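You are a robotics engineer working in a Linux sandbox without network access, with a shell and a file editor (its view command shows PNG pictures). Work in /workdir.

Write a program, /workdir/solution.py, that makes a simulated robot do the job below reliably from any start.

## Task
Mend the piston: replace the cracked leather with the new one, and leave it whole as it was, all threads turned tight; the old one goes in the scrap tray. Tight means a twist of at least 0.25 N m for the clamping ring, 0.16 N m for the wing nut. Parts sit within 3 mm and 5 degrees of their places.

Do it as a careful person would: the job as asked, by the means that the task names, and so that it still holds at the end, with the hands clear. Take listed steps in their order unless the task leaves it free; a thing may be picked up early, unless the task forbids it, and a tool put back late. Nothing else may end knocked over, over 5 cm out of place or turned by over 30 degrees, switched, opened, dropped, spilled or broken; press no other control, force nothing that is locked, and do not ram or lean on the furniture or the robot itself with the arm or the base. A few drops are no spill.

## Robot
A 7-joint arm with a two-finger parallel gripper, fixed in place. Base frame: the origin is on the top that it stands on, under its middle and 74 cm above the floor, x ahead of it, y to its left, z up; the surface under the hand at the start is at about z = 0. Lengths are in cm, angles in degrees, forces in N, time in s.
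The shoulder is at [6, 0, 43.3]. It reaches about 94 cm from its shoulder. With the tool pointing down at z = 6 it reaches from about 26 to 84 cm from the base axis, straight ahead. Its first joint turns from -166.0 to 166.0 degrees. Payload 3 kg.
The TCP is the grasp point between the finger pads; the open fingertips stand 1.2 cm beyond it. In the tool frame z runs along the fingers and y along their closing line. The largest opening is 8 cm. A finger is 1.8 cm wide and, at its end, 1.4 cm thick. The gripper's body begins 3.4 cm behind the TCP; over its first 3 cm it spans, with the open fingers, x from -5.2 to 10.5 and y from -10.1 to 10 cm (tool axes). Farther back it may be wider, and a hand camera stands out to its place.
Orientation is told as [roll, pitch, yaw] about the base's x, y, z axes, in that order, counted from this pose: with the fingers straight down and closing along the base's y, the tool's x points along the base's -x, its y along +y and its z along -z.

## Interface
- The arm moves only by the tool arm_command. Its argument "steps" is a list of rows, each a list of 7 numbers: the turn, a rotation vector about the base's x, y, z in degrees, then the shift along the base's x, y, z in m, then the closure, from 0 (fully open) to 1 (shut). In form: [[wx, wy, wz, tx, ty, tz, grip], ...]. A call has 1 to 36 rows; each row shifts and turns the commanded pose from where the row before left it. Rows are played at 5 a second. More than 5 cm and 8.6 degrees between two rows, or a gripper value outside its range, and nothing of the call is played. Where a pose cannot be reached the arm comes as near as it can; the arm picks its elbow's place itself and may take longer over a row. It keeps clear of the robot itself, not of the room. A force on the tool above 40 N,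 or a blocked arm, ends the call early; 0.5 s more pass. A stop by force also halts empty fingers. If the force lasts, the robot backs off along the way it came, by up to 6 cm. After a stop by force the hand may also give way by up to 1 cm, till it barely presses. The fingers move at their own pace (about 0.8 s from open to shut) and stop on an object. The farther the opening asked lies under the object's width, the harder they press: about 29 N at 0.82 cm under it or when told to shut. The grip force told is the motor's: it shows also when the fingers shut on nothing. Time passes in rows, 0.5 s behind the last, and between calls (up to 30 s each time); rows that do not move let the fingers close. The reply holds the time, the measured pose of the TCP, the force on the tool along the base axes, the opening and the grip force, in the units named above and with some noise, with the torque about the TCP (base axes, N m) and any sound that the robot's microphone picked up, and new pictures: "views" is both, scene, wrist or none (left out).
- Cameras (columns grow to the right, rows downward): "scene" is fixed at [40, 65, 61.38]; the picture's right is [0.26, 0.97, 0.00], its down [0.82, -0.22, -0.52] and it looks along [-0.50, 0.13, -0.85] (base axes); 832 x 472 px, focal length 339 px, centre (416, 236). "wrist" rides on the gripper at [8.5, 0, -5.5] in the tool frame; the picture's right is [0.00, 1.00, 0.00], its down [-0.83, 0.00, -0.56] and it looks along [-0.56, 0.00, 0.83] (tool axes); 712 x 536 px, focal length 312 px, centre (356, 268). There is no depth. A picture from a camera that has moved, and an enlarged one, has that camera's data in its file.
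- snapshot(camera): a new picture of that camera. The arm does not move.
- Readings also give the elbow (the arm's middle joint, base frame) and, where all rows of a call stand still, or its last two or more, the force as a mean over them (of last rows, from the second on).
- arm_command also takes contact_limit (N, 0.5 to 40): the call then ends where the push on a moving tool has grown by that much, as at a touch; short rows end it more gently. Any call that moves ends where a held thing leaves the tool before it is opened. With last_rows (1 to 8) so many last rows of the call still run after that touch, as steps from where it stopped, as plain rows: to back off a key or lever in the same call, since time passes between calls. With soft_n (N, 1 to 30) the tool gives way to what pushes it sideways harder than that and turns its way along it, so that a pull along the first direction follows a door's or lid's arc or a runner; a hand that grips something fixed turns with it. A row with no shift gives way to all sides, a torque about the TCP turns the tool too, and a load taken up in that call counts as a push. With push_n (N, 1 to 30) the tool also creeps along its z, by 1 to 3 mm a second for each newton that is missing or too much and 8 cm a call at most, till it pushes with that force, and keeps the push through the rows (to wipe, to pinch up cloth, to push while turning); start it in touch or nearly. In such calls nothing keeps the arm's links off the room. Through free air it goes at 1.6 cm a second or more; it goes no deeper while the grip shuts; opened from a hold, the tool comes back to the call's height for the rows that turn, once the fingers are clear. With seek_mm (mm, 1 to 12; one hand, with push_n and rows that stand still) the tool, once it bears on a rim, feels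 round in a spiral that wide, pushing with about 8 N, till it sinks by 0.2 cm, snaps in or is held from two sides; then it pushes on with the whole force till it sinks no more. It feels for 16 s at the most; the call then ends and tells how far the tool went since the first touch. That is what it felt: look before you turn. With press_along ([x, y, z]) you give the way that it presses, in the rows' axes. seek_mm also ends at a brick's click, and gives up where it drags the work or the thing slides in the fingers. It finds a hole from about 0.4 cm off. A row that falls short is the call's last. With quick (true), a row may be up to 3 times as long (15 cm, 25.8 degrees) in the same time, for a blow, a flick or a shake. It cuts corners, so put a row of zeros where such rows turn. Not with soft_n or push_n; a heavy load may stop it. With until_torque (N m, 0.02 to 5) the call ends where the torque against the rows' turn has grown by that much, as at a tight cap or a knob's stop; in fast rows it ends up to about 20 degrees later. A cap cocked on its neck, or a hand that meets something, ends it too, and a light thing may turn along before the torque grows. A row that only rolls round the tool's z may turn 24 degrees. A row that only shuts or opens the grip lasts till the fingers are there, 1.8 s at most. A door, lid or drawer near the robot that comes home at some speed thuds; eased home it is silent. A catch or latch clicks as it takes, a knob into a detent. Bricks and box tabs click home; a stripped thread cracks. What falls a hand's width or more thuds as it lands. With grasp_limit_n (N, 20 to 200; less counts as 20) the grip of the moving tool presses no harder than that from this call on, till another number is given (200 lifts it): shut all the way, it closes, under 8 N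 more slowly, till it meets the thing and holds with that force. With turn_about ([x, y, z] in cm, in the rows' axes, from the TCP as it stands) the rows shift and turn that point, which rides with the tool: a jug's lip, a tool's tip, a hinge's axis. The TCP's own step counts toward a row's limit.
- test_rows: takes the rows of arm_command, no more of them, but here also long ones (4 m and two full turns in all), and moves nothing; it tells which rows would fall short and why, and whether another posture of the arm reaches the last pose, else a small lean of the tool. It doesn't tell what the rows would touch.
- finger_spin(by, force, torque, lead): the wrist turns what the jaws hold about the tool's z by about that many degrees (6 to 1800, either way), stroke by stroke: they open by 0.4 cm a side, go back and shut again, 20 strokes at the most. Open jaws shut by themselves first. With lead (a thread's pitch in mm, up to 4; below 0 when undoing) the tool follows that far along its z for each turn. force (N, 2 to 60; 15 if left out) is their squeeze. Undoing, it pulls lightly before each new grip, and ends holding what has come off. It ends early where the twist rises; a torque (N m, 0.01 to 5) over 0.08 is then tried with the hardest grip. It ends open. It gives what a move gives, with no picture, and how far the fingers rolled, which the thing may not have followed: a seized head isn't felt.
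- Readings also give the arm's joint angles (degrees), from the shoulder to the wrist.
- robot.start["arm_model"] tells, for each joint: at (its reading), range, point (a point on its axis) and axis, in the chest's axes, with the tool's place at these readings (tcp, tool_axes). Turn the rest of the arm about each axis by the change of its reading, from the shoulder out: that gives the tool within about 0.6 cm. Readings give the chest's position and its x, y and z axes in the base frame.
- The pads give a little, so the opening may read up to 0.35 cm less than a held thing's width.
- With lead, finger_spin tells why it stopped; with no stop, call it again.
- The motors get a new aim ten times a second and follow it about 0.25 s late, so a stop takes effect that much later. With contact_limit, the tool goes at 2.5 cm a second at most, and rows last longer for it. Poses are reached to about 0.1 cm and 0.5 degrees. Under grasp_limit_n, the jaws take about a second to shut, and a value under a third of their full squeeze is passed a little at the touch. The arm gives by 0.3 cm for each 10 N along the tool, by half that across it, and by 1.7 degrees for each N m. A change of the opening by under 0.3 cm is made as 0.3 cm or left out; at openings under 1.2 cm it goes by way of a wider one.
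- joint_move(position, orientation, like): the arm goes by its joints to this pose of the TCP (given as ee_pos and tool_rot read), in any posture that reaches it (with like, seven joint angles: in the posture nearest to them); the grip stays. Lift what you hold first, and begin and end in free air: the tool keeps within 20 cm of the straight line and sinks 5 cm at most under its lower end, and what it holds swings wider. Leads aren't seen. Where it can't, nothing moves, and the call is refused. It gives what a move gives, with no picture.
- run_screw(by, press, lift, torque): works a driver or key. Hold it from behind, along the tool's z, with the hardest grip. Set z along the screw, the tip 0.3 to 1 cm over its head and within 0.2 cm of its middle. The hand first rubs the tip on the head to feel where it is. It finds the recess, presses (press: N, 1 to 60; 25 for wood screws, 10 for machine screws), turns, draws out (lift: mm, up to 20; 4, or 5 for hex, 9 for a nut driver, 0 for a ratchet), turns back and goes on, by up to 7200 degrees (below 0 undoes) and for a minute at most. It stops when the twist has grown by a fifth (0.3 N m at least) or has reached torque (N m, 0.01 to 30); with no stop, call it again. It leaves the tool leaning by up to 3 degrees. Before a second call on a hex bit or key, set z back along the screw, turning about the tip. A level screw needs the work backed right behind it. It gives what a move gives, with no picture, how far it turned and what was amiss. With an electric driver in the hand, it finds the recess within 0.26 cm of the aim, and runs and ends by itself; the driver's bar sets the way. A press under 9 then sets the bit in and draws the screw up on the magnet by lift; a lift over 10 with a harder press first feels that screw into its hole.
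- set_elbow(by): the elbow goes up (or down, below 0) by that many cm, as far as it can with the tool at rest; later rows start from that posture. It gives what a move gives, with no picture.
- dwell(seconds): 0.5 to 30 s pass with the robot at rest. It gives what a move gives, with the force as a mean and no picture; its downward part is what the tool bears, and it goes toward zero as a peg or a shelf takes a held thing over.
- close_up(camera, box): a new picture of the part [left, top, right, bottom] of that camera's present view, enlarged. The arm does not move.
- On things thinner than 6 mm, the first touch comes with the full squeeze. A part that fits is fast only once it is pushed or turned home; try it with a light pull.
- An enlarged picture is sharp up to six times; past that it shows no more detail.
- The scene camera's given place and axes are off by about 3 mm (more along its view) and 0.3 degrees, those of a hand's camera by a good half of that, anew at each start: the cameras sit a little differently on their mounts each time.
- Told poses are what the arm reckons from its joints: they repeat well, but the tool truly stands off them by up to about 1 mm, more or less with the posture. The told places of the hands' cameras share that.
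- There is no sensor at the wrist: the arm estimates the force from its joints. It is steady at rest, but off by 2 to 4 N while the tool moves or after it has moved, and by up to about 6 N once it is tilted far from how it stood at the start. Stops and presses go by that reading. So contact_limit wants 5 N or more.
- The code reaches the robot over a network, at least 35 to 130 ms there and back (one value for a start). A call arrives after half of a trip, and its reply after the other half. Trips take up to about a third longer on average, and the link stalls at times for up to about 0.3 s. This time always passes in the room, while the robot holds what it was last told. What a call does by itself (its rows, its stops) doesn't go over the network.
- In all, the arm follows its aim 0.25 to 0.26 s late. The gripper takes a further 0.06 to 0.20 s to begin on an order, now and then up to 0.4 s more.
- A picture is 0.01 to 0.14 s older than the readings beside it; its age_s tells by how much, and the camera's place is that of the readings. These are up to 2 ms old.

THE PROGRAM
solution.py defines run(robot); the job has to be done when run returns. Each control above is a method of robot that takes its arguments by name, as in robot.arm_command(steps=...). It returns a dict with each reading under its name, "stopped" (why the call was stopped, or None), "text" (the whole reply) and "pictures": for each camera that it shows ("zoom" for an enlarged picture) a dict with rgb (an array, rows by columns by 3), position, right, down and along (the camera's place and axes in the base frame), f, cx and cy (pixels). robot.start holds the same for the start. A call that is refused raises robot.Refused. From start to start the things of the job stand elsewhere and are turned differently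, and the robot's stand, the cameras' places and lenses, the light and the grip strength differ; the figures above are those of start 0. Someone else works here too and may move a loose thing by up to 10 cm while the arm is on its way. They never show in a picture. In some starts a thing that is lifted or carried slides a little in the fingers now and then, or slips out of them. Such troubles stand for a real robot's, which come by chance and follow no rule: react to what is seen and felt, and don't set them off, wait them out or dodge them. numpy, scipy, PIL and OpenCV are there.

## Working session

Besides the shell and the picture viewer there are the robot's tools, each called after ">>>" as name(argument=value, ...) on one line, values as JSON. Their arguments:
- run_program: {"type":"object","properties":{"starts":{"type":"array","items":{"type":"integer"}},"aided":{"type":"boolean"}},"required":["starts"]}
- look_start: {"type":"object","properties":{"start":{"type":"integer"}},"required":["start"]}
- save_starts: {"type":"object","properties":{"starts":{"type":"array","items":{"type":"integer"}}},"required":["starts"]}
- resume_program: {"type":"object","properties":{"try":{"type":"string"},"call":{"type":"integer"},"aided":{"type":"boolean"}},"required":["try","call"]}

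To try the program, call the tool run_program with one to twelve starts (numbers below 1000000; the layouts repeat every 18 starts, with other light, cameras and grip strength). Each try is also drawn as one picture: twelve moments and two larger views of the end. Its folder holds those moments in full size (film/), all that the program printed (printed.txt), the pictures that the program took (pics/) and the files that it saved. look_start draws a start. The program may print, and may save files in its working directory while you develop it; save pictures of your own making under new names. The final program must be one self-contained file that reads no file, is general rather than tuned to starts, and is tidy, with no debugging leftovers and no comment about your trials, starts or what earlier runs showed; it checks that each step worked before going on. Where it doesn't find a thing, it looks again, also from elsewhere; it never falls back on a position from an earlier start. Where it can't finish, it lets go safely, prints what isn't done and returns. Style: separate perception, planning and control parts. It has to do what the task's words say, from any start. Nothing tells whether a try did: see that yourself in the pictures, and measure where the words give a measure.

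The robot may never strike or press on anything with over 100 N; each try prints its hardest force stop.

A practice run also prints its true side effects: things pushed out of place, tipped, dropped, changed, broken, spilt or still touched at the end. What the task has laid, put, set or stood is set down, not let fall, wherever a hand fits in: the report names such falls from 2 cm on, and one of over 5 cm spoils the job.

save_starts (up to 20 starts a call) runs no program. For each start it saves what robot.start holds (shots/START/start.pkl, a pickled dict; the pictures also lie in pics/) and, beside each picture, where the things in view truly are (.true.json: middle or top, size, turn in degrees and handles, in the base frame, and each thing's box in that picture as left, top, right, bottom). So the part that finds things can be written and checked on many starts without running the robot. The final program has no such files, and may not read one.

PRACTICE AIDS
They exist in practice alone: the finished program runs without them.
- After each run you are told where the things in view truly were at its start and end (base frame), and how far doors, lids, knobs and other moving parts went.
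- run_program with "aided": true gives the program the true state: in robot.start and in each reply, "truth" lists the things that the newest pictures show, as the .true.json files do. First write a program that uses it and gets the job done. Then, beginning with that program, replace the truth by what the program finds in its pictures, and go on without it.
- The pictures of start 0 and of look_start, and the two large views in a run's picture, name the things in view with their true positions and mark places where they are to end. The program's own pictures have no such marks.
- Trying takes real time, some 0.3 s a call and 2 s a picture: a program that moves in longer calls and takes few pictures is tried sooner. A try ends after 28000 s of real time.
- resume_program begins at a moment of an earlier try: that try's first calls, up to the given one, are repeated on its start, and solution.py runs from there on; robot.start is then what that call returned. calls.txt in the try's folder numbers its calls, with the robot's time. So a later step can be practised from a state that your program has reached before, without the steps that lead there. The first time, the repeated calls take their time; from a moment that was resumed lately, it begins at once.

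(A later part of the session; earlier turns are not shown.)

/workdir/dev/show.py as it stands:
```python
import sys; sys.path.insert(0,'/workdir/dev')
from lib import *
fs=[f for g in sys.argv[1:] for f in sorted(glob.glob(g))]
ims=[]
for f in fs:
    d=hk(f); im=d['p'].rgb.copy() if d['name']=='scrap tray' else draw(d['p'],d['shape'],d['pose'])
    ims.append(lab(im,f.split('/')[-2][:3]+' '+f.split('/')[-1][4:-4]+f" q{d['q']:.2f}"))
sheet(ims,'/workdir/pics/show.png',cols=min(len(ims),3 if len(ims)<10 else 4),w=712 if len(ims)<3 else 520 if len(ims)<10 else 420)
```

```bash
cd /workdir; tail -5 runs/023_start7/log.txt | cut -c1-220; tail -5 runs/023_start10/log.txt | cut -c1-220; grep -B12 -A3 'MOVED clamping' runs/023_start4/log.txt | cut -c1-220; python3 dev/show.py 'runs/023_start11/cap_36[69]*' 'runs/023_start4/cap_394*' 'runs/023_start9/cap_381*' 'runs/023_start8/cap_277*' 'runs/023_start4/cap_104*' 'runs/023_start5/cap_003*tray*' 'runs/023_start6/cap_000*' 'runs/023_start3/cap_110*'
```

```text
236 move_freely<travel<lay_in_tray t 460.7 [73.1, 19.52, 23.85] [0.0, 29.9, -164.8] F [-1.8, 1.1, 0.8] Mz -0.19 w 5.66 held [-0.29, -0.02, 0.93] z22.9 y-160.0 t10 
237 move_freely<travel<lay_in_tray t 462.1 [73.03, 19.5, 17.84] [0.0, 29.9, -164.9] F [-0.9, 1.2, 1.8] Mz -0.05 w 5.66 held [-0.3, -0.05, 0.91] z16.9 y-160.0 t10 
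  SEE locate_tray scrap tray q 0.94 at [81.34, 22.14, 0.0] yaw 162 lean 0.0  pic 238 0.2s
239 move_freely<travel<lay_in_tray t 467.2 [76.44, 20.5, 17.85] [0.0, 29.9, 69.3] F [0.6, 1.8, 1.1] Mz 0.09 w 5.66 held [-0.3, -0.03, 0.92] z16.9 y74.0 t10 
240 move_freely<travel<lay_in_tray t 468.0 [76.36, 20.5, 17.87] [-0.1, 29.9, 68.8] F [-0.4, 1.8, 1.0] Mz 0.18 w 5.66 held [-0.3, -0.01, 0.94] z16.9 y73.0 t10 
272 lower<pick_up<fit t 505.2 [34.43, 9.73, 2.27] [-0.3, 40.0, 157.0] F [-1.5, 2.7, 1.6] Mz 0.15 w 6.59  
273 grip<close_on<pick_up t 506.9 [34.43, 9.72, 2.27] [-0.1, 39.9, 157.1] F [-1.4, 2.9, 1.5] Mz 0.12 w 4.86 held [-0.43, -0.05, 0.77] z1.4 y177.0 t0 
274 rise<pick_up<fit t 509.2 [34.46, 9.73, 5.83] [-0.2, 39.9, 157.1] F [-1.1, 3.4, -3.5] Mz -0.18 w 4.86 held [-0.42, -0.02, 0.73] z5.0 y177.0 t0 
275 move_freely<travel<slide_on t 511.8 [34.35, 9.77, 20.33] [0.1, 39.8, 157.4] F [0.0, 2.3, -3.6] Mz -0.14 w 4.86 held [-0.4, 0.01, 0.74] z19.5 y177.0 t0 
276 move_freely<travel<slide_on t 513.8 [37.05, 14.35, 20.29] [-0.4, 39.8, 122.8] F [-1.7, 0.9, -3.0] Mz 0.08 w 4.86 held [-0.45, 0.04, 0.78] z19.4 y143.0 t0 
222 comes_up<unscrew<lift_off t 400.2 [51.99, 7.97, 9.4] [0.1, 39.8, 76.0] F [7.3, -1.9, 0.0] Mz -0.17 w 4.79 held [-0.54, -0.0, 0.59] z8.6 y1.0 t0 
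223 open<regrip<unscrew t 401.7 [51.99, 7.96, 9.4] [0.2, 39.9, 76.0] F [1.2, -3.8, 0.6] Mz -0.11 w 6.59  
224 move_freely<regrip<unscrew t 404.7 [52.08, 7.87, 9.37] [0.0, 39.8, -14.1] F [1.4, -1.1, 1.0] Mz 0.17 w 6.59  
225 grip<close_on<regrip t 406.6 [52.09, 7.91, 9.35] [0.0, 39.8, -14.0] F [1.0, -1.2, -0.2] Mz 0.14 w 4.79 held [-0.4, 0.07, 0.65] z8.6 y1.0 t0 
226 screw<unscrew<lift_off t 409.6 [51.96, 8.03, 9.38] [0.0, 40.1, 75.8] F [3.9, -4.6, 1.5] Mz -0.27 w 4.79 held [-0.49, -0.05, 0.61] z8.6 y91.0 t0 
227 comes_up<unscrew<lift_off t 410.7 [51.98, 7.96, 9.7] [0.1, 40.1, 75.6] F [3.1, -3.7, -2.4] Mz -0.39 w 4.79 held [-0.46, 0.06, 0.66] z8.9 y91.0 t0 
228 rise<rise_clear<lift_off t 414.5 [51.91, 7.95, 16.8] [0.1, 40.1, 75.7] F [1.0, -4.1, -2.0] Mz -0.28 w 4.79 held [-0.48, -0.0, 0.64] z16.0 y91.0 t0 
229 move_freely<travel<park t 415.8 [51.96, 7.99, 20.24] [0.0, 40.1, 75.6] F [2.2, -3.8, -3.2] Mz -0.26 w 4.79 held [-0.4, 0.04, 0.63] z19.5 y91.0 t0 
230 move_freely<travel<park t 419.4 [53.53, -16.16, 20.22] [0.3, 40.0, -29.7] F [0.8, -0.1, -1.6] Mz 0.26 w 4.79 held [-0.42, 0.03, 0.59] z19.5 y-15.0 t0 
231 move_freely<travel<park t 421.2 [53.55, -16.18, 6.35] [0.3, 40.0, -30.1] F [-1.2, -0.4, -2.4] Mz 0.18 w 4.79 held [-0.42, 0.04, 0.63] z5.6 y-15.0 t0 
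  SEE locate_held clamping ring q 0.75 at [53.4, -16.12, 4.08] yaw -30 lean 0.5 err [-0.11, -0.02, -0.12] true tilt 0 yaw -15.0 pic 232 0.2s
233 lower<park<take_off t 424.9 [53.46, -16.16, 2.97] [0.3, 40.1, -30.1] F [-0.6, 1.7, -1.3] Mz 0.35 w 4.79 held [-0.5, 0.07, 0.59] z2.2 y-15.0 t0 in row 14: the force on the tool changed by as much as was ask
  !!MOVED clamping ring [ 53.5 -16.1   2.2] -> [ 53.4 -15.9   1.4] tilt 0
234 open<release<park t 425.9 [53.46, -16.17, 2.98] [0.3, 40.1, -30.1] F [-0.8, 1.5, 0.9] Mz 0.32 w 5.98  
235 rise<park<take_off t 428.3 [53.45, -16.16, 6.95] [0.3, 40.1, -30.1] F [0.5, -2.0, 1.6] Mz 0.04 w 5.98  
STEP scrap cracked leather
```

View /workdir/pics/show.png

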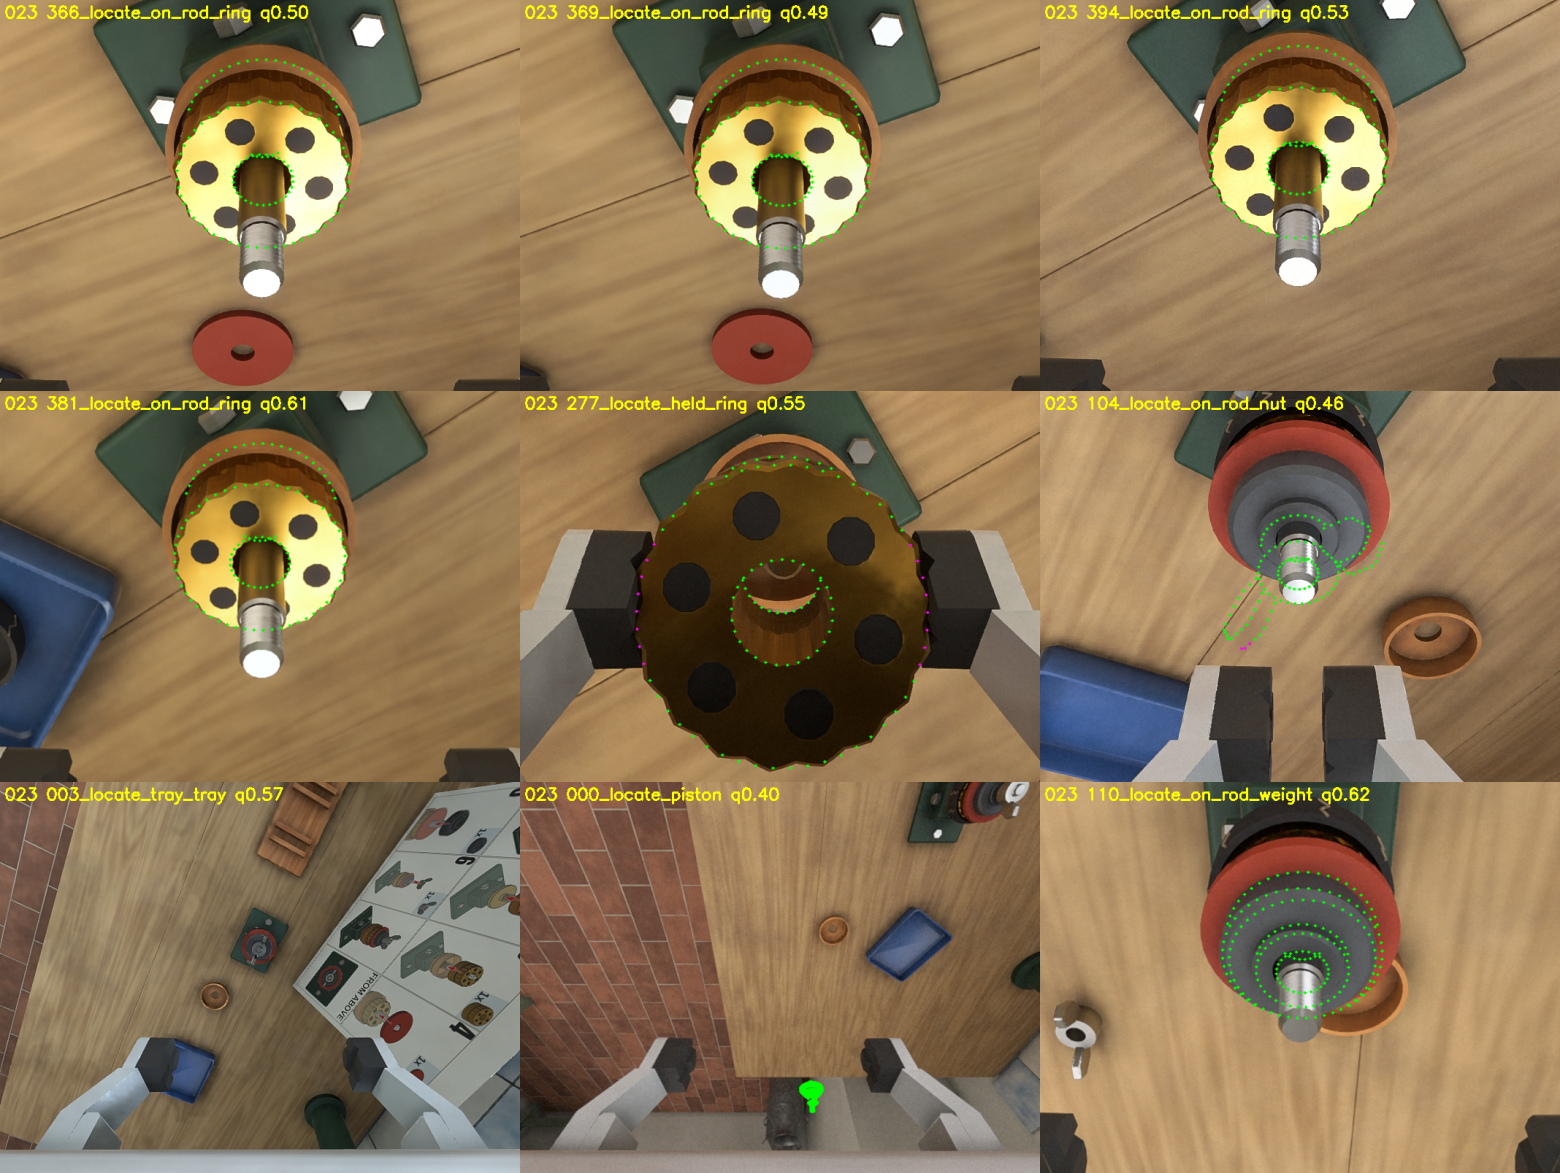

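```bash
cd /workdir; ls; wc -l src/*; cat build.sh; cat src/a_head.py src/b_perception.py
```

```text
build.sh
data
dev
log.txt
pics
runs
shots
solution.py
src
start0
   79 src/a_head.py
  276 src/b_perception.py
  141 src/c_parts.py
  183 src/d_planning.py
  154 src/e_control.py
  476 src/f_job.py
 1309 total
#!/bin/bash
cd /workdir; cat src/[a-z]_*.py > solution.py
[ "$1" = final ] || cat dev/hook.py >> solution.py
python3 -c "import solution" && wc -l solution.py
"""Mends the pump piston: strips it, scraps the cracked leather and rebuilds it on the new one.

Lengths are in cm, angles in degrees, forces in N and twists in N m. The tool's orientation is a
heading (about the vertical) and a tilt (the hand's body leans toward the heading).
"""
import contextlib
import itertools
import math
from dataclasses import dataclass, replace

import cv2
import numpy as np
from scipy import ndimage
from scipy.optimize import least_squares
from scipy.spatial.transform import Rotation

UP = np.array([0.0, 0.0, 1.0])
FINGERS_DOWN = np.diag([-1.0, 1.0, -1.0])
FULL_OPENING = 8.0


def turn(vector):
    """The rotation matrix of a rotation vector in degrees."""
    return Rotation.from_rotvec(vector, degrees=True).as_matrix()


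def tool_axes(heading, tilt):
    return turn(heading * UP) @ turn([0.0, tilt, 0.0]) @ FINGERS_DOWN


def direction(heading):
    return turn(heading * UP)[:, 0]


def at_height(point, z):
    return np.array([point[0], point[1], z], float)


def apart(a, b):
    """The distance between two points as seen from above."""
    return math.hypot(a[0] - b[0], a[1] - b[1])


def grid(*axes):
    return np.stack(np.meshgrid(*axes, indexing="ij"), -1).astype(float)


def span(reach, step):
    count = round(reach / step)
    return np.arange(-count, count + 1) * step


@dataclass(frozen=True)
class Pose:
    position: np.ndarray
    axes: np.ndarray

    @staticmethod
    def upright(position, yaw=0.0):
        return Pose(np.array(position, float), turn(yaw * UP))

    @property
    def yaw(self):
        return math.degrees(math.atan2(self.axes[1, 0], self.axes[0, 0]))

    @property
    def lean(self):
        return math.degrees(math.acos(np.clip(self.axes[2, 2], -1.0, 1.0)))

    def outward(self, points):
        return points @ self.axes.T + self.position

    def inward(self, points):
        return (points - self.position) @ self.axes

    def nudged(self, change):
        """This pose after a shift (first three numbers) and a turn (last three)."""
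        return Pose(self.position + change[:3], turn(change[3:]) @ self.axes)


# ----------------------------------------------------------------------------------------------
# Perception
# ----------------------------------------------------------------------------------------------

# A colour is (log red/green, log blue/green, log green), counted from that of the table's wood.
# Each class is a box of such values: its lowest and its highest corner.
WOOD = ((-0.07, -0.14, -1.2), (0.08, 0.10, 0.7))
WARM = ((-0.08, -0.50, -1.5), (0.45, 0.19, 0.8))
GREY = ((-0.32, 0.17, -1.2), (-0.09, 0.50, 1.2))
DARK_GREY = ((-0.36, 0.20, -1.3), (-0.10, 0.55, -0.15))
BLACK = ((-0.34, 0.18, -2.6), (-0.08, 0.55, -0.6))
RED = ((0.32, -0.08, -1.5), (0.90, 0.36, -0.2))
TAN = ((0.08, -0.40, -1.0), (0.36, -0.04, 0.3))
BRASS = ((-0.14, -1.20, -1.0), (0.25, -0.20, 0.7))
GREEN = ((-0.80, 0.00, -1.6), (-0.36, 0.42, -0.1))
BLUE = ((-1.00, 0.55, -1.5), (-0.28, 1.10, 0.4))
WOOD_FROM_WHITE = np.array([0.20, -0.32])
EDGE_WEIGHTS = np.array([2.0, 2.0, 1.0], np.float32)


def likeness(colours, box):
    """1 for colours inside the class, falling to 0 just outside it."""
    outside = np.maximum(np.subtract(box[0], colours), np.subtract(colours, box[1]))
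    return np.clip(1.0 - (outside / (0.06, 0.06, 0.25)).max(-1), 0.0, 1.0)


class Picture:
    """A picture of the hand camera, with the tool's pose at that moment."""

    def __init__(self, shot, tool, opening, mount, wood=None):
        self.focal, self.centre = shot["f"], np.array([shot["cx"], shot["cy"]]) - 0.5
        self.tool = tool
        self.mount = mount
        axes = np.column_stack([shot["right"], shot["down"], shot["along"]])
        self._camera_in_tool = Pose(tool.inward(np.array(shot["position"])), tool.axes.T @ axes)
        level = np.log(cv2.GaussianBlur(shot["rgb"].astype(np.float32), (0, 0), 0.8) + 6.0)
        red, green, blue = np.moveaxis(level, -1, 0)
        colour = np.stack([red - green, blue - green, green], -1)
        self.open_view = self._beside_hand(colour.shape[:2], opening)
        self.wood = self._wood_colour(colour, wood)
        self.colour = (colour - self.wood).astype(np.float32)
        self._blurred = {}

    def camera(self, mount=None):
        """The camera's pose; the mount is the shift and turn by which it sits off its told place."""
        local = self._camera_in_tool.nudged(self.mount if mount is None else mount)
        return Pose(self.tool.outward(local.position), self.tool.axes @ local.axes)

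    def project(self, points, mount=None):
        local = self.camera(mount).inward(points)
        return self.centre + self.focal * local[..., :2] / np.maximum(local[..., 2:], 0.1)

    def on_plane(self, pixels, z):
        camera = self.camera()
        flat = (np.asarray(pixels, float) - self.centre) / self.focal
        rays = np.concatenate([flat, np.ones_like(flat[..., :1])], -1) @ camera.axes.T
        return camera.position + rays * (z - camera.position[2]) / np.minimum(rays[..., 2:], -0.05)

    def scale(self, point):
        """Pixels to the cm at a point."""
        return self.focal / max(self.camera().inward(point)[2], 3.0)

    def shows(self, pixels):
        return self.sample(self.open_view, pixels, border=cv2.BORDER_CONSTANT) > 0.99

    def edge_image(self, blur):
        blur = max(round(blur * 2) / 2, 0.5)
        if blur not in self._blurred:
            self._blurred[blur] = cv2.GaussianBlur(self.colour * EDGE_WEIGHTS, (0, 0), blur)
        return self._blurred[blur]

    @staticmethod
    def sample(image, pixels, border=cv2.BORDER_REPLICATE):
        flat = np.clip(pixels, -9.0, 9999.0).astype(np.float32).reshape(-1, 2)
        padded = np.pad(flat, ((0, 1024 - len(flat) % 1024), (0, 0))).reshape(-1, 1024, 2)
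        values = cv2.remap(image, padded, None, cv2.INTER_LINEAR, borderMode=border)
        return values.reshape(-1, *image.shape[2:])[:len(flat)].reshape(*pixels.shape[:-1], *image.shape[2:])

    def _beside_hand(self, size, opening):
        """1 where neither a finger nor the palm is in the picture."""
        mask = np.ones(size, np.float32)
        inner = opening / 2 - 0.05
        finger = np.array([(x, inner + out, z) for x in (-1.1, 1.1)
                           for out, z in ((0.0, 1.35), (1.7, 1.35), (0.0, -4.0), (3.3, -4.0))])
        palm = grid([-2.0, 1.7], [-9.0, 9.0], [-3.3, -5.0]).reshape(-1, 3)
        for corners in (finger, finger * (1, -1, 1), palm):
            outline = cv2.convexHull(self.project(self.tool.outward(corners)).astype(np.int32))
            cv2.fillConvexPoly(mask, outline, 0.0)
        return mask

    def _wood_colour(self, colour, known):
        """The table's colour: the commonest one near that known, or near what the white fingers suggest."""
        pixels = colour[::4, ::4].reshape(-1, 3)
        seen = self.open_view[::4, ::4].ravel() > 0
        if known is None:
            finger = colour[470:500, np.r_[60:100, 612:652]].reshape(-1, 3)
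            known = np.median(finger, 0) + (*WOOD_FROM_WHITE, -0.2)
        wood = np.array(known)
        for reach in (0.09, 0.06, 0.04):
            near = seen & (np.abs(pixels[:, :2] - wood[:2]) < (reach, 1.4 * reach)).all(1)
            if near.mean() < 0.03:
                break
            wood = np.median(pixels[near], 0)
        return wood


class Shape:
    """A thing as the camera sees it: its edges, its coloured faces and the solid that hides them.

    A body is a profile of (radius, height) corners. It is swept round the z axis, or, where a
    thickness is given, it stands as two flat wings in the x-z plane.
    """

    CELL = 0.02

    def __init__(self, bodies, faces):
        self.bodies, self.faces = bodies, faces
        edges = [self._wing_edges(*body) if body[1] else self._rims(body[0]) for body in bodies]
        self.points, self.tangents = (np.concatenate(parts) for parts in zip(*edges))
        self.face_points = [self.circle(radius, z, 24)[0] for radius, z, _ in faces]
        self.radius, self.height = np.concatenate([profile for profile, _ in bodies]).max(0)
        self.middle = UP * (self.points[:, 2].min() + self.height) / 2
        self.winged = any(thickness for _, thickness in bodies)
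        self._sections = [self._section(profile) for profile, _ in bodies]

    def raised(self, height):
        return Shape([([(r, z + height) for r, z in profile], thickness) for profile, thickness in self.bodies],
                     [(radius, z + height, colour) for radius, z, colour in self.faces])

    def surrounded(self, colour):
        """This shape, lying on a surface of that colour."""
        return Shape(self.bodies, self.faces + [(self.radius + 0.8, 0.0, colour)])

    def __add__(self, other):
        return Shape(self.bodies + other.bodies, self.faces + other.faces)

    def hides(self, points, eye):
        """Which of the points the solid hides from the eye (both in the shape's frame)."""
        rays = eye - points
        rays /= np.linalg.norm(rays, axis=1, keepdims=True)
        probes = points[:, None] + rays[:, None] * np.geomspace(0.1, 8.0, 40)[:, None]
        hidden = np.zeros(len(points), bool)
        for (_, thickness), section in zip(self.bodies, self._sections):
            radius = np.abs(probes[..., 0]) if thickness else np.hypot(probes[..., 0], probes[..., 1])
            row = np.clip(probes[..., 2] / self.CELL, 0, section.shape[0] - 1).astype(int)
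            column = np.clip(radius / self.CELL, 0, section.shape[1] - 1).astype(int)
            inside = section[row, column]
            hidden |= (inside & (np.abs(probes[..., 1]) < thickness / 2) if thickness else inside).any(1)
        return hidden

    def _section(self, profile):
        corners = np.round(np.array(profile) / self.CELL).astype(np.int32)
        section = np.zeros(corners.max(0)[::-1] + 3, np.uint8)
        cv2.fillPoly(section, [corners], 1)
        return ndimage.binary_erosion(section)

    @staticmethod
    def circle(radius, z, count):
        angle = (np.arange(count) + 0.5) * 2 * np.pi / count
        cos, sin, zero = np.cos(angle), np.sin(angle), np.zeros(count)
        return np.stack([radius * cos, radius * sin, zero + z], 1), np.stack([-sin, cos, zero], 1)

    def _rims(self, profile):
        circles = [self.circle(r, z, round(16 + 16 * r)) for r, z in profile if r > 0]
        return tuple(np.concatenate(parts) for parts in zip(*circles))

    @staticmethod
    def _wing_edges(profile, thickness):
        points, tangents = [], []
        for (a, b), side, face in itertools.product(zip(profile, profile[1:]), (-1, 1), (-0.5, 0.5)):
            start, end = (np.array([side * r, face * thickness, z]) for r, z in (a, b))
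            points += [start + (end - start) * share for share in (0.125, 0.375, 0.625, 0.875)]
            tangents += [(end - start) / np.linalg.norm(end - start)] * 4
        return np.array(points), np.array(tangents)


def outline(picture, shape, pose):
    """The shape's edge points that face the camera, and the edges' normals in the picture."""
    seen = ~shape.hides(shape.points, pose.inward(picture.camera().position))
    points, tangents = shape.points[seen], shape.tangents[seen]
    along = picture.project(pose.outward(points + 0.01 * tangents)) - picture.project(pose.outward(points))
    along /= np.linalg.norm(along, axis=1, keepdims=True) + 1e-9
    return points, along[:, ::-1] * (1, -1)


def colour_match(picture, shape, pose, shifts=np.zeros((1, 3))):
    """For each shift of the pose, how well the shape's faces have their colours (0 to 1)."""
    eye, shares = pose.inward(picture.camera().position), []
    for points, (_, _, colour) in zip(shape.face_points, shape.faces):
        points = points[~shape.hides(points, eye)]
        if len(points) > 3:
            pixels = picture.project(pose.outward(points) + shifts[:, None])
            shown = picture.shows(pixels)
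            alike = likeness(picture.sample(picture.colour, pixels), colour) * shown
            shares.append(alike.sum(1) / np.maximum(shown.sum(1), 0.6 * len(points)))
    return np.mean(shares, 0) if shares else np.zeros(len(shifts))


def edge_match(picture, shape, pose, shifts, tolerance):
    """For each shift of the pose, how well the picture has edges where the shape has (0 to 1)."""
    points, normals = outline(picture, shape, pose)
    reach = max(tolerance * picture.scale(pose.outward(shape.middle)), 1.0)
    image = picture.edge_image(0.5 * reach)
    pixels = picture.project(pose.outward(points) + shifts[:, None])
    step = np.linalg.norm(picture.sample(image, pixels + reach * normals)
                          - picture.sample(image, pixels - reach * normals), axis=-1)
    shown = picture.shows(pixels)
    return (step / (step + 0.25) * shown).sum(1) / np.maximum(shown.sum(1), 0.6 * len(points))


def best_pose(picture, shape, poses, shifts, tolerance):
    """The best of the poses, each tried with each shift."""
    shifts = shifts.reshape(-1, 3)
    scores = np.array([edge_match(picture, shape, pose, shifts, tolerance)
                       + 0.3 * colour_match(picture, shape, pose, shifts) for pose in poses])
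    pose, shift = np.unravel_index(scores.argmax(), scores.shape)
    return Pose(poses[pose].position + shifts[shift], poses[pose].axes)


def nearby_edges(picture, shape, pose, reach):
    """Pairs the shape's edge points with the picture's edges within reach (cm) of them.

    Gives the points, their normals, the pixels found and the share of points that found one.
    """
    points, normals = outline(picture, shape, pose)
    pixels = picture.project(pose.outward(points))
    shown = picture.shows(pixels)
    points, normals, pixels = points[shown], normals[shown], pixels[shown]
    scale = picture.scale(pose.outward(shape.middle))
    offsets = span(max(reach * scale, 1.0) + 1.0, 0.5)
    line = picture.sample(picture.edge_image(0.015 * scale),
                          pixels[:, None] + offsets[:, None] * normals[:, None])
    slope = np.linalg.norm(line[:, 2:] - line[:, :-2], axis=-1)
    peak = (slope[:, 1:-1] > slope[:, :-2]) & (slope[:, 1:-1] >= slope[:, 2:]) & (slope[:, 1:-1] > 0.025)
    offsets = offsets[2:-2]
    merit = peak * np.sqrt(slope[:, 1:-1]) * (1.0 - 0.5 * (offsets / offsets[-1]) ** 2)
    found = peak.any(1)
    pixels = pixels + offsets[merit.argmax(1), None] * normals
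    return points[found], normals[found], pixels[found], found.sum() / max(len(found), 0.5 * len(shown), 1)


def solve(pairings, pose, freedom, mount_freedom=np.zeros(6)):
    """The pose and the camera mount that best lay paired edge points on their pixels.

    The freedoms tell how far each of the six numbers is likely to be off; 0 keeps one as it is.
    """
    spread = np.concatenate([freedom, mount_freedom])
    free = spread > 0
    mount = pairings[0][0].mount

    def unpack(values):
        change = np.zeros(12)
        change[free] = values * spread[free]
        return pose.nudged(change[:6]), mount + change[6:]

    def misses(values, robust):
        moved, moved_mount = unpack(values)
        gaps = np.concatenate([((picture.project(moved.outward(points), moved_mount) - pixels) * normals).sum(1)
                               / picture.scale(pose.outward(points.mean(0))) / 0.025
                               for picture, (points, normals, pixels, _) in pairings])
        return np.concatenate([0.5 * (np.sign(gaps) * np.sqrt(np.log1p(gaps ** 2)) if robust else gaps), values])

    values = np.zeros(free.sum())
    for robust in (False, True):
        values = least_squares(misses, values, args=(robust,), max_nfev=12).x
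    return unpack(values)


def refine(picture, shape, pose, freedom):
    for reach in (0.13, 0.08, 0.05):
        edges = nearby_edges(picture, shape, pose, reach)
        if len(edges[0]) > 10:
            pose = solve([(picture, edges)], pose, freedom)[0]
    return pose
```

```bash
cd /workdir; cat src/c_parts.py src/d_planning.py
```

```text
def leather_cup(colour):
    profile = [(0.85, 0.0), (2.55, 0.0), (2.9, 0.45), (2.9, 1.74), (2.65, 1.74), (2.55, 0.42), (0.85, 0.42)]
    return Shape([(profile, 0)], [(1.2, 0.42, colour), (1.9, 0.42, colour), (2.77, 1.74, colour)])


OLD_LEATHER_SHAPE = leather_cup(BLACK)
NEW_LEATHER_SHAPE = leather_cup(TAN)
RING_SHAPE = Shape([([(0.85, 0.0), (2.44, 0.0), (2.38, 2.8), (0.83, 2.8)], 0)],
                   [(1.05, 2.8, BRASS), (2.15, 2.8, BRASS)])
RUBBER_SHAPE = Shape([([(0.67, 0.0), (2.82, 0.0), (2.82, 0.5), (0.67, 0.5)], 0)],
                     [(1.0, 0.5, RED), (2.45, 0.5, RED)])
WEIGHT_SHAPE = Shape([([(0.67, 0.0), (2.12, 0.0), (2.12, 0.88), (1.92, 1.1), (1.22, 1.1), (1.19, 1.47),
                        (0.67, 1.5)], 0)], [(0.9, 1.5, DARK_GREY), (1.7, 1.12, DARK_GREY)])
NUT_SHAPE = Shape([([(0.53, 0.0), (1.05, 0.0), (1.05, 1.22), (0.53, 1.22)], 0),
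                   ([(1.0, 0.4), (1.96, 0.75), (2.48, 1.75), (2.15, 2.4), (1.45, 2.22), (1.0, 1.27)], 0.48)],
                  [(0.78, 1.22, GREY)])
ROD_SHAPE = Shape([([(0.0, 7.7), (0.6, 7.7), (0.6, 11.8), (0.47, 11.8), (0.47, 13.4), (0.0, 13.4)], 0)], [])
STACK = ROD_SHAPE + RUBBER_SHAPE.raised(9.2) + WEIGHT_SHAPE.raised(9.7) + NUT_SHAPE.raised(11.8)
PISTON = STACK + Shape([([(0.0, 6.0), (2.9, 6.0), (2.9, 7.7), (0.0, 7.7)], 0)], [(3.8, 0.9, GREEN), (9.0, 0.0, WOOD)])
TRAY_HALF = np.array([6.5, 5.5])
TRAY_HEIGHT, TRAY_FLOOR = 2.5, 0.4
PISTON_HEIGHT = 14.2


def fit_quality(picture, shape, pose):
    """0 to 1: high only where both the edges and the colours are those of the shape."""
    edges = edge_match(picture, shape, pose, np.zeros((1, 3)), 0.06)[0]
    return math.sqrt(edges * colour_match(picture, shape, pose)[0])


def locate(picture, shape, around, reach):
    """The likeliest upright pose of a shape within reach of a place (at its height), and its quality."""
    shifts = grid(span(reach, 0.3), span(reach, 0.3), [0.0])[:, :, 0]
    likely = colour_match(picture, shape, Pose.upright(around), shifts.reshape(-1, 3))
    likely = ndimage.gaussian_filter(likely.reshape(shifts.shape[:2]), 1.0)
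    peaks = likely == ndimage.maximum_filter(likely, 7)
    found = []
    for shift in shifts[peaks][np.argsort(-likely[peaks])[:6]]:
        poses = [Pose.upright(around + shift, yaw) for yaw in (range(0, 180, 12) if shape.winged else [0])]
        pose = best_pose(picture, shape, poses, grid(span(0.9, 0.1), span(0.9, 0.1), [0.0]), 0.1)
        pose = refine(picture, shape, pose, [0.3, 0.3, 0, 0, 0, 6.0 * shape.winged])
        found.append((pose, fit_quality(picture, shape, pose)))
    return max(found, key=lambda item: item[1])


def locate_held(picture, shape, expected):
    """The pose of a part between the fingers, where it may have slid or swung, and its quality."""
    closing = picture.tool.axes[:, 1]
    slides = grid(span(1.2, 0.08), span(1.2, 0.08)) @ np.array([np.cross(closing, UP), UP])
    poses = [expected.nudged(np.r_[0, 0, 0, swing * closing]) for swing in span(20, 5)]
    pose = refine(picture, shape, best_pose(picture, shape, poses, slides, 0.07), [0.3, 0.3, 0.3, 2.0, 2.0, 2.0])
    return pose, fit_quality(picture, shape, pose)


def locate_on_rod(picture, shape, piston, heights):
    """The likeliest pose of a part on the piston's rod at one of the heights, and its quality."""
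    poses = [Pose.upright(piston, yaw) for yaw in (range(0, 180, 6) if shape.winged else [0])]
    pose = best_pose(picture, shape, poses, grid([0.0], [0.0], heights), 0.08)
    pose = refine(picture, shape, pose, [0, 0, 0.3, 0, 0, 6.0 * shape.winged])
    return pose, fit_quality(picture, shape, pose)


def locate_tray(picture, around, reach):
    """The likeliest pose of the scrap tray and its quality: a rectangle that is blue from foot to rim."""
    cell = 0.3
    cells = at_height(around, 0) + grid(span(reach + 9, cell), span(reach + 9, cell), [0.0])[:, :, 0]
    foot, rim = (picture.project(cells + z * UP) for z in (0.6, TRAY_HEIGHT))
    blue = np.minimum(*(likeness(picture.sample(picture.colour, pixels), BLUE) for pixels in (foot, rim)))
    votes = ((2 * blue - 1) * (picture.shows(foot) & picture.shows(rim))).astype(np.float32)
    near, found = grid(span(10.2, cell), span(10.2, cell), [0.0])[:, :, 0], []
    for yaw in range(0, 180, 3):
        beyond = (np.abs(Pose.upright(np.zeros(3), yaw).inward(near)[..., :2]) - TRAY_HALF).max(-1)
        inside, border = beyond < 0, (beyond >= 0) & (beyond < 1.2)
        kernel = (inside / inside.sum() - border / border.sum()).astype(np.float32) / 2
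        score = cv2.filter2D(votes, -1, kernel, borderType=cv2.BORDER_CONSTANT)
        best = np.unravel_index(score.argmax(), score.shape)
        found.append((Pose.upright(cells[best], yaw), score[best]))
    return max(found, key=lambda item: item[1])


def calibrate(pictures, rough):
    """The piston's pose and the camera's mount, from close pictures taken at several headings."""
    pairings = []
    for picture in pictures:
        pose = best_pose(picture, STACK, [rough], grid(span(0.9, 0.06), span(0.9, 0.06), [0.0]), 0.05)
        pose = refine(picture, STACK, pose, [0.3, 0.3, 0.3, 0, 0, 3.0])
        pairings.append((picture, nearby_edges(picture, STACK, pose, 0.05)))
    return solve(pairings, rough, [1.0, 1.0, 0.06, 0, 0, 5.0], np.full(6, 0.2))


class Survey:
    """What pictures from above tell of the piston's surroundings: bare table, and tall things.

    Space is clear wherever some picture looks through it onto the table or onto something low.
    """

    REACH, HEIGHT = 55, 30

    def __init__(self, pictures, piston):
        self.corner = at_height(piston, 0) - (self.REACH, self.REACH, 0)
        cells = at_height(piston, 0) + grid(span(self.REACH, 1), span(self.REACH, 1), np.arange(self.HEIGHT + 1))
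        clear, covered = np.zeros((2, *cells.shape[:3]), bool)
        wood, sightings = np.zeros((2, *cells.shape[:2]))
        for picture in pictures:
            pixels = picture.project(cells)
            shown = picture.shows(pixels)
            tall = picture.sample(self._tall_things(picture, piston), pixels) > 0.5
            clear |= shown & ~tall
            covered |= shown & tall
            in_sight = (shown & ~tall)[:, :, 0]
            wood += in_sight * picture.sample(likeness(picture.colour, WOOD), pixels[:, :, 0])
            sightings += in_sight
        footing = ndimage.binary_opening((covered & ~clear)[:, :, 0], iterations=1)
        footing = ndimage.binary_dilation(footing, iterations=1)
        self._to_tall = ndimage.distance_transform_edt(clear | ~footing[:, :, None]) - 0.5
        bare = ndimage.median_filter(wood > 0.6 * sightings, 3)
        self._to_not_bare = ndimage.distance_transform_edt(np.pad(bare, 1))[1:-1, 1:-1] - 0.5

    @staticmethod
    def _tall_things(picture, piston):
        low = (np.maximum(likeness(picture.colour, WARM), likeness(picture.colour, BLUE)) > 0.5).astype(np.uint8)
        hull = np.concatenate([Shape.circle(r, z, 16)[0] for r, z in ((7.5, 0.0), (3.6, PISTON_HEIGHT))])
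        cv2.fillConvexPoly(low, cv2.convexHull(picture.project(at_height(piston, 0) + hull).astype(np.int32)), 1)
        low = cv2.morphologyEx(low, cv2.MORPH_CLOSE, np.ones((5, 5), np.uint8))
        _, labels, stats, _ = cv2.connectedComponentsWithStats(low)
        drawn_on_something = stats[labels, cv2.CC_STAT_AREA] < 0.03 * low.size
        return ((low == 0) | drawn_on_something).astype(np.float32)

    def _look_up(self, field, points):
        index = np.moveaxis((points - self.corner)[..., :field.ndim], -1, 0)
        return ndimage.map_coordinates(field, index, order=1, mode="nearest")

    def room(self, points):
        """The distance from each point to the nearest tall thing."""
        return np.hypot(self._look_up(self._to_tall, points).clip(0), (points[..., 2] - self.HEIGHT).clip(0))

    def bare(self, points):
        """The radius of bare table round each point."""
        return self._look_up(self._to_not_bare, points)


# ----------------------------------------------------------------------------------------------
# Planning
# ----------------------------------------------------------------------------------------------

class Unfinished(Exception):
    """The job cannot go on."""


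@dataclass(frozen=True)
class Stance:
    """Where a point that rides with the tool is to be, and how the tool is to be turned."""
    position: np.ndarray
    heading: float
    tilt: float

    def raised(self, height):
        return replace(self, position=self.position + height * UP)

    def at(self, z):
        return replace(self, position=at_height(self.position, z))

    def tool(self, point):
        axes = tool_axes(self.heading, self.tilt)
        return Pose(self.position - axes @ point, axes)

    def toward(self, other, share):
        return Stance(*(a + (b - a) * share for a, b in
                        ((self.position, other.position), (self.heading, other.heading), (self.tilt, other.tilt))))


TCP = np.zeros(3)


class Kinematics:
    """The arm's joints, from the model that the robot gives."""

    def __init__(self, start):
        model = start["arm_model"]
        chest = Pose(np.array(start["chest position"]), np.array(start["chest axes"]).T)
        self.rest, self.limits = np.array(model["at"]), np.array(model["range"])
        self.points = chest.outward(np.array(model["point"]))
        self.axes = np.array(model["axis"]) @ chest.axes.T
        self.tool = Pose(chest.outward(np.array(model["tcp"])), chest.axes @ np.array(model["tool_axes"]).T)
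        self.shoulder = self.points[0]

    def bearing(self, point):
        return math.degrees(math.atan2(point[1] - self.shoulder[1], point[0] - self.shoulder[0]))

    def forward(self, angles):
        """For each row of joint angles: the joints' points and axes, the TCP and the tool's axes."""
        rotation, shift = np.tile(np.eye(3), (len(angles), 1, 1)), np.zeros((len(angles), 3))
        points, axes = [], []
        for point, axis, change in zip(self.points, self.axes, (angles - self.rest).T):
            points.append(rotation @ point + shift)
            axes.append(rotation @ axis)
            joint = turn(axes[-1] * change[:, None])
            rotation = joint @ rotation
            shift = np.einsum("nij,nj->ni", joint, shift - points[-1]) + points[-1]
        return np.stack(points, 1), np.stack(axes, 1), rotation @ self.tool.position + shift, rotation @ self.tool.axes

    def inverse(self, positions, tools, headings):
        """Joint angles with the elbow up, the joints' points, and how far each pose is missed."""
        angles = np.array([(bearing, 35.0, 0.0, 100.0, 0.0, 45.0, bearing - heading)
                           for bearing, heading in zip(map(self.bearing, positions), headings)])
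        for _ in range(40):
            points, axes, tcp, tool = self.forward(angles)
            error = np.hstack([positions - tcp, 30 * Rotation.from_matrix(tools @ tool.swapaxes(1, 2)).as_rotvec()])
            jacobian = np.concatenate([np.cross(axes, tcp[:, None] - points), 30 * axes], -1)
            jacobian[:, 2] = 0.0
            change = np.linalg.solve(jacobian @ jacobian.swapaxes(1, 2) + 4 * np.eye(7), jacobian @ error[..., None])
            change = np.degrees(change[..., 0])
            angles += change / np.maximum(np.abs(change).max(1, keepdims=True) / 10, 1)
        return angles, points, np.linalg.norm(error, axis=1)


class Planner:
    """Chooses stances and ways that the arm reaches and that keep clear of the things on the table.

    Things are upright cylinders (x, y, radius, height); the arm and the hand are balls (x, y, z, radius).
    """

    HAND = np.array([(0.0, y, -5.8, 2.6) for y in span(7.5, 2.5)] + [(0.0, y, -8.8, 3.2) for y in span(6, 3)]
                    + [(-3.2, y, -6.0, 2.2) for y in span(2, 2)] + [(4.5, 0, -6.2, 2.2), (8.3, 0, -6.3, 2.9)]
                    + [(0.0, 0.0, -13.5, 5.2), (0.0, 0.0, -19.0, 5.5), (0.0, 0.0, -24.0, 5.5)])
    STRETCHED_ELBOW = 42.0

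    def __init__(self, kinematics):
        self.kinematics = kinematics
        self.survey = None
        self.things = {}

    def note(self, name, position, radius, height):
        self.things[name] = np.array([[position[0], position[1], radius, height]])

    def note_piston(self, position):
        self.note("piston", position, 3.0, PISTON_HEIGHT)
        self.note("piston's foot", position, 6.5, 1.6)

    def note_tray(self, tray):
        rim = [(x, y, 0.0) for x in span(6.4, 0.8) for y in (-5.4, 5.4)]
        rim += [(x, y, 0.0) for x in (-6.4, 6.4) for y in span(4.8, 0.8)]
        self.things["tray"] = np.array([(x, y, 0.15, TRAY_HEIGHT) for x, y, _ in tray.outward(np.array(rim))])

    def forget(self, name):
        self.things.pop(name, None)

    def headings(self, position, step):
        """The headings that the wrist allows there."""
        low, high = self.kinematics.bearing(position) - self.kinematics.limits[6, ::-1]
        return np.arange(low + 10, high - 10, step)

    def half_turn(self, position, yaw):
        """The heading, as near along this yaw as the wrist allows, that leaves room for half a turn to the left."""
        low, high = self.headings(position, 1)[[0, -1]] - (0, 180)
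        return float(np.clip(yaw + 180 * round(((low + high) / 2 - yaw) / 180), low, high))

    def _gaps(self, balls, ignore):
        gaps = np.full(balls.shape[:-1], 50.0) if self.survey is None else self.survey.room(balls[..., :3])
        for name, cylinders in self.things.items():
            if name not in ignore:
                beside = np.linalg.norm(balls[..., None, :2] - cylinders[:, :2], axis=-1) - cylinders[:, 2]
                above = balls[..., None, 2] - cylinders[:, 3]
                gap = np.hypot(beside.clip(0), above.clip(0)) + np.maximum(beside, above).clip(max=0)
                gaps = np.minimum(gaps, gap.min(-1))
        return gaps - balls[..., 3]

    def assess(self, stances, point, opening, ignore=(), load=0.0):
        """For each stance the least gap to any thing, and the strain on the joints (infinite out of reach)."""
        tools = [stance.tool(point) for stance in stances]
        positions, axes = np.array([tool.position for tool in tools]), np.array([tool.axes for tool in tools])
        angles, joints, missed = self.kinematics.inverse(positions, axes, [stance.heading for stance in stances])
        fingers = [(0.0, side * (opening / 2 + out), z, radius) for side in (-1, 1)
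                   for out, z, radius in ((0.7, 0.4, 0.9), (0.9, -1.0, 1.1), (1.3, -2.5, 1.4))]
        hand = np.vstack([self.HAND, fingers + ([(*point, load)] if load else [])])
        hand = np.dstack([positions[:, None] + hand[:, :3] @ axes.swapaxes(1, 2), np.tile(hand[:, 3], (len(tools), 1))])
        forearm = np.stack([joints[:, 4] + share * (joints[:, 3] - joints[:, 4]) for share in np.linspace(0, 1, 8)], 1)
        forearm = np.dstack([forearm, np.full(forearm.shape[:2], 6.5)])
        gaps = self._gaps(np.hstack([hand, forearm]), ignore).min(1)
        low, high = self.kinematics.limits.T
        spare = np.minimum(angles - low, high - angles).min(1)
        strain = (1 - spare / 20).clip(0) + (1 - angles[:, 3] / self.STRETCHED_ELBOW).clip(0) * 3
        return gaps, np.where((missed < 0.1) & (spare > 0), strain, np.inf)

    def choose(self, stances, point, opening, ignore=(), costs=0.0, enough=3.0):
        """The stance with the most room and the least strain and cost; None if none has room."""
        gaps, strain = self.assess(stances, point, opening, ignore)
        merit = np.where(gaps > -0.2, np.minimum(gaps, enough), -np.inf) - strain - costs
        return stances[merit.argmax()] if np.isfinite(merit.max()) else None

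    def tilted_stroke(self, position, tilt, point, arc):
        """The middle heading of the best arc for turning the tilted hand about the piston."""
        headings = self.headings(position, 5)
        stances = [Stance(position, heading, tilt) for heading in headings]
        gaps, strain = self.assess(stances, point, FULL_OPENING, ("piston",))
        merit = np.minimum(gaps, 5.0) - strain.clip(max=50)
        merit = ndimage.minimum_filter1d(merit, round(arc / 5) + 1, mode="constant", cval=-99)
        return headings[(merit - 0.004 * np.abs(headings - self.kinematics.bearing(position))).argmax()]

    def way(self, start, goal, point, opening, load):
        """The stances that lead to the goal: up, across at the lowest height that has room, and down."""
        lowest = max(start.position[2], goal.position[2])
        heights = [lowest] + [z for z in (7.0, 11.0, 15.0, 18.0, 22.0, 27.0, 33.0) if z > lowest + 1]
        shares = np.linspace(0, 1, 25)
        stances = [start.at(z).toward(goal.at(z), share) for z in heights for share in shares]
        gaps = self.assess(stances, point, opening, load=load)[0].reshape(len(heights), -1)
        wanted = np.minimum(np.minimum(gaps[0, 0] + 12 * shares, gaps[0, -1] + 12 * shares[::-1]) - 0.3, 2.0)
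        roomy = (gaps >= wanted).all(1)
        z = heights[roomy.argmax() if roomy.any() else gaps.min(1).argmax()]
        return [start.at(z), goal.at(z), goal]

    def parking_places(self, piston):
        """Places on the bare table with room round them for the hand, the best first."""
        places = at_height(piston, 0) + grid(span(36, 1.5), span(36, 1.5), [0.0]).reshape(-1, 3)
        reach = np.linalg.norm((places - self.kinematics.shoulder)[:, :2], axis=1)
        beside_things = self._gaps(np.c_[places, np.zeros(len(places))], ())
        beside_tall = self.survey.room(places + 10 * UP)
        from_piston = np.linalg.norm(places - at_height(piston, 0), axis=1)
        usable = (self.survey.bare(places) > 5) & (beside_things > 5) & (reach > 30) & (reach < 68)
        cost = (np.abs(from_piston - 17) + 2 * (8 - beside_things).clip(0) + 2 * (9 - self.survey.bare(places)).clip(0)
                + (22 - beside_tall).clip(0) + 0.5 * (np.abs(reach - 48) - 8).clip(0))
        return places[usable][np.argsort(cost[usable])]
```

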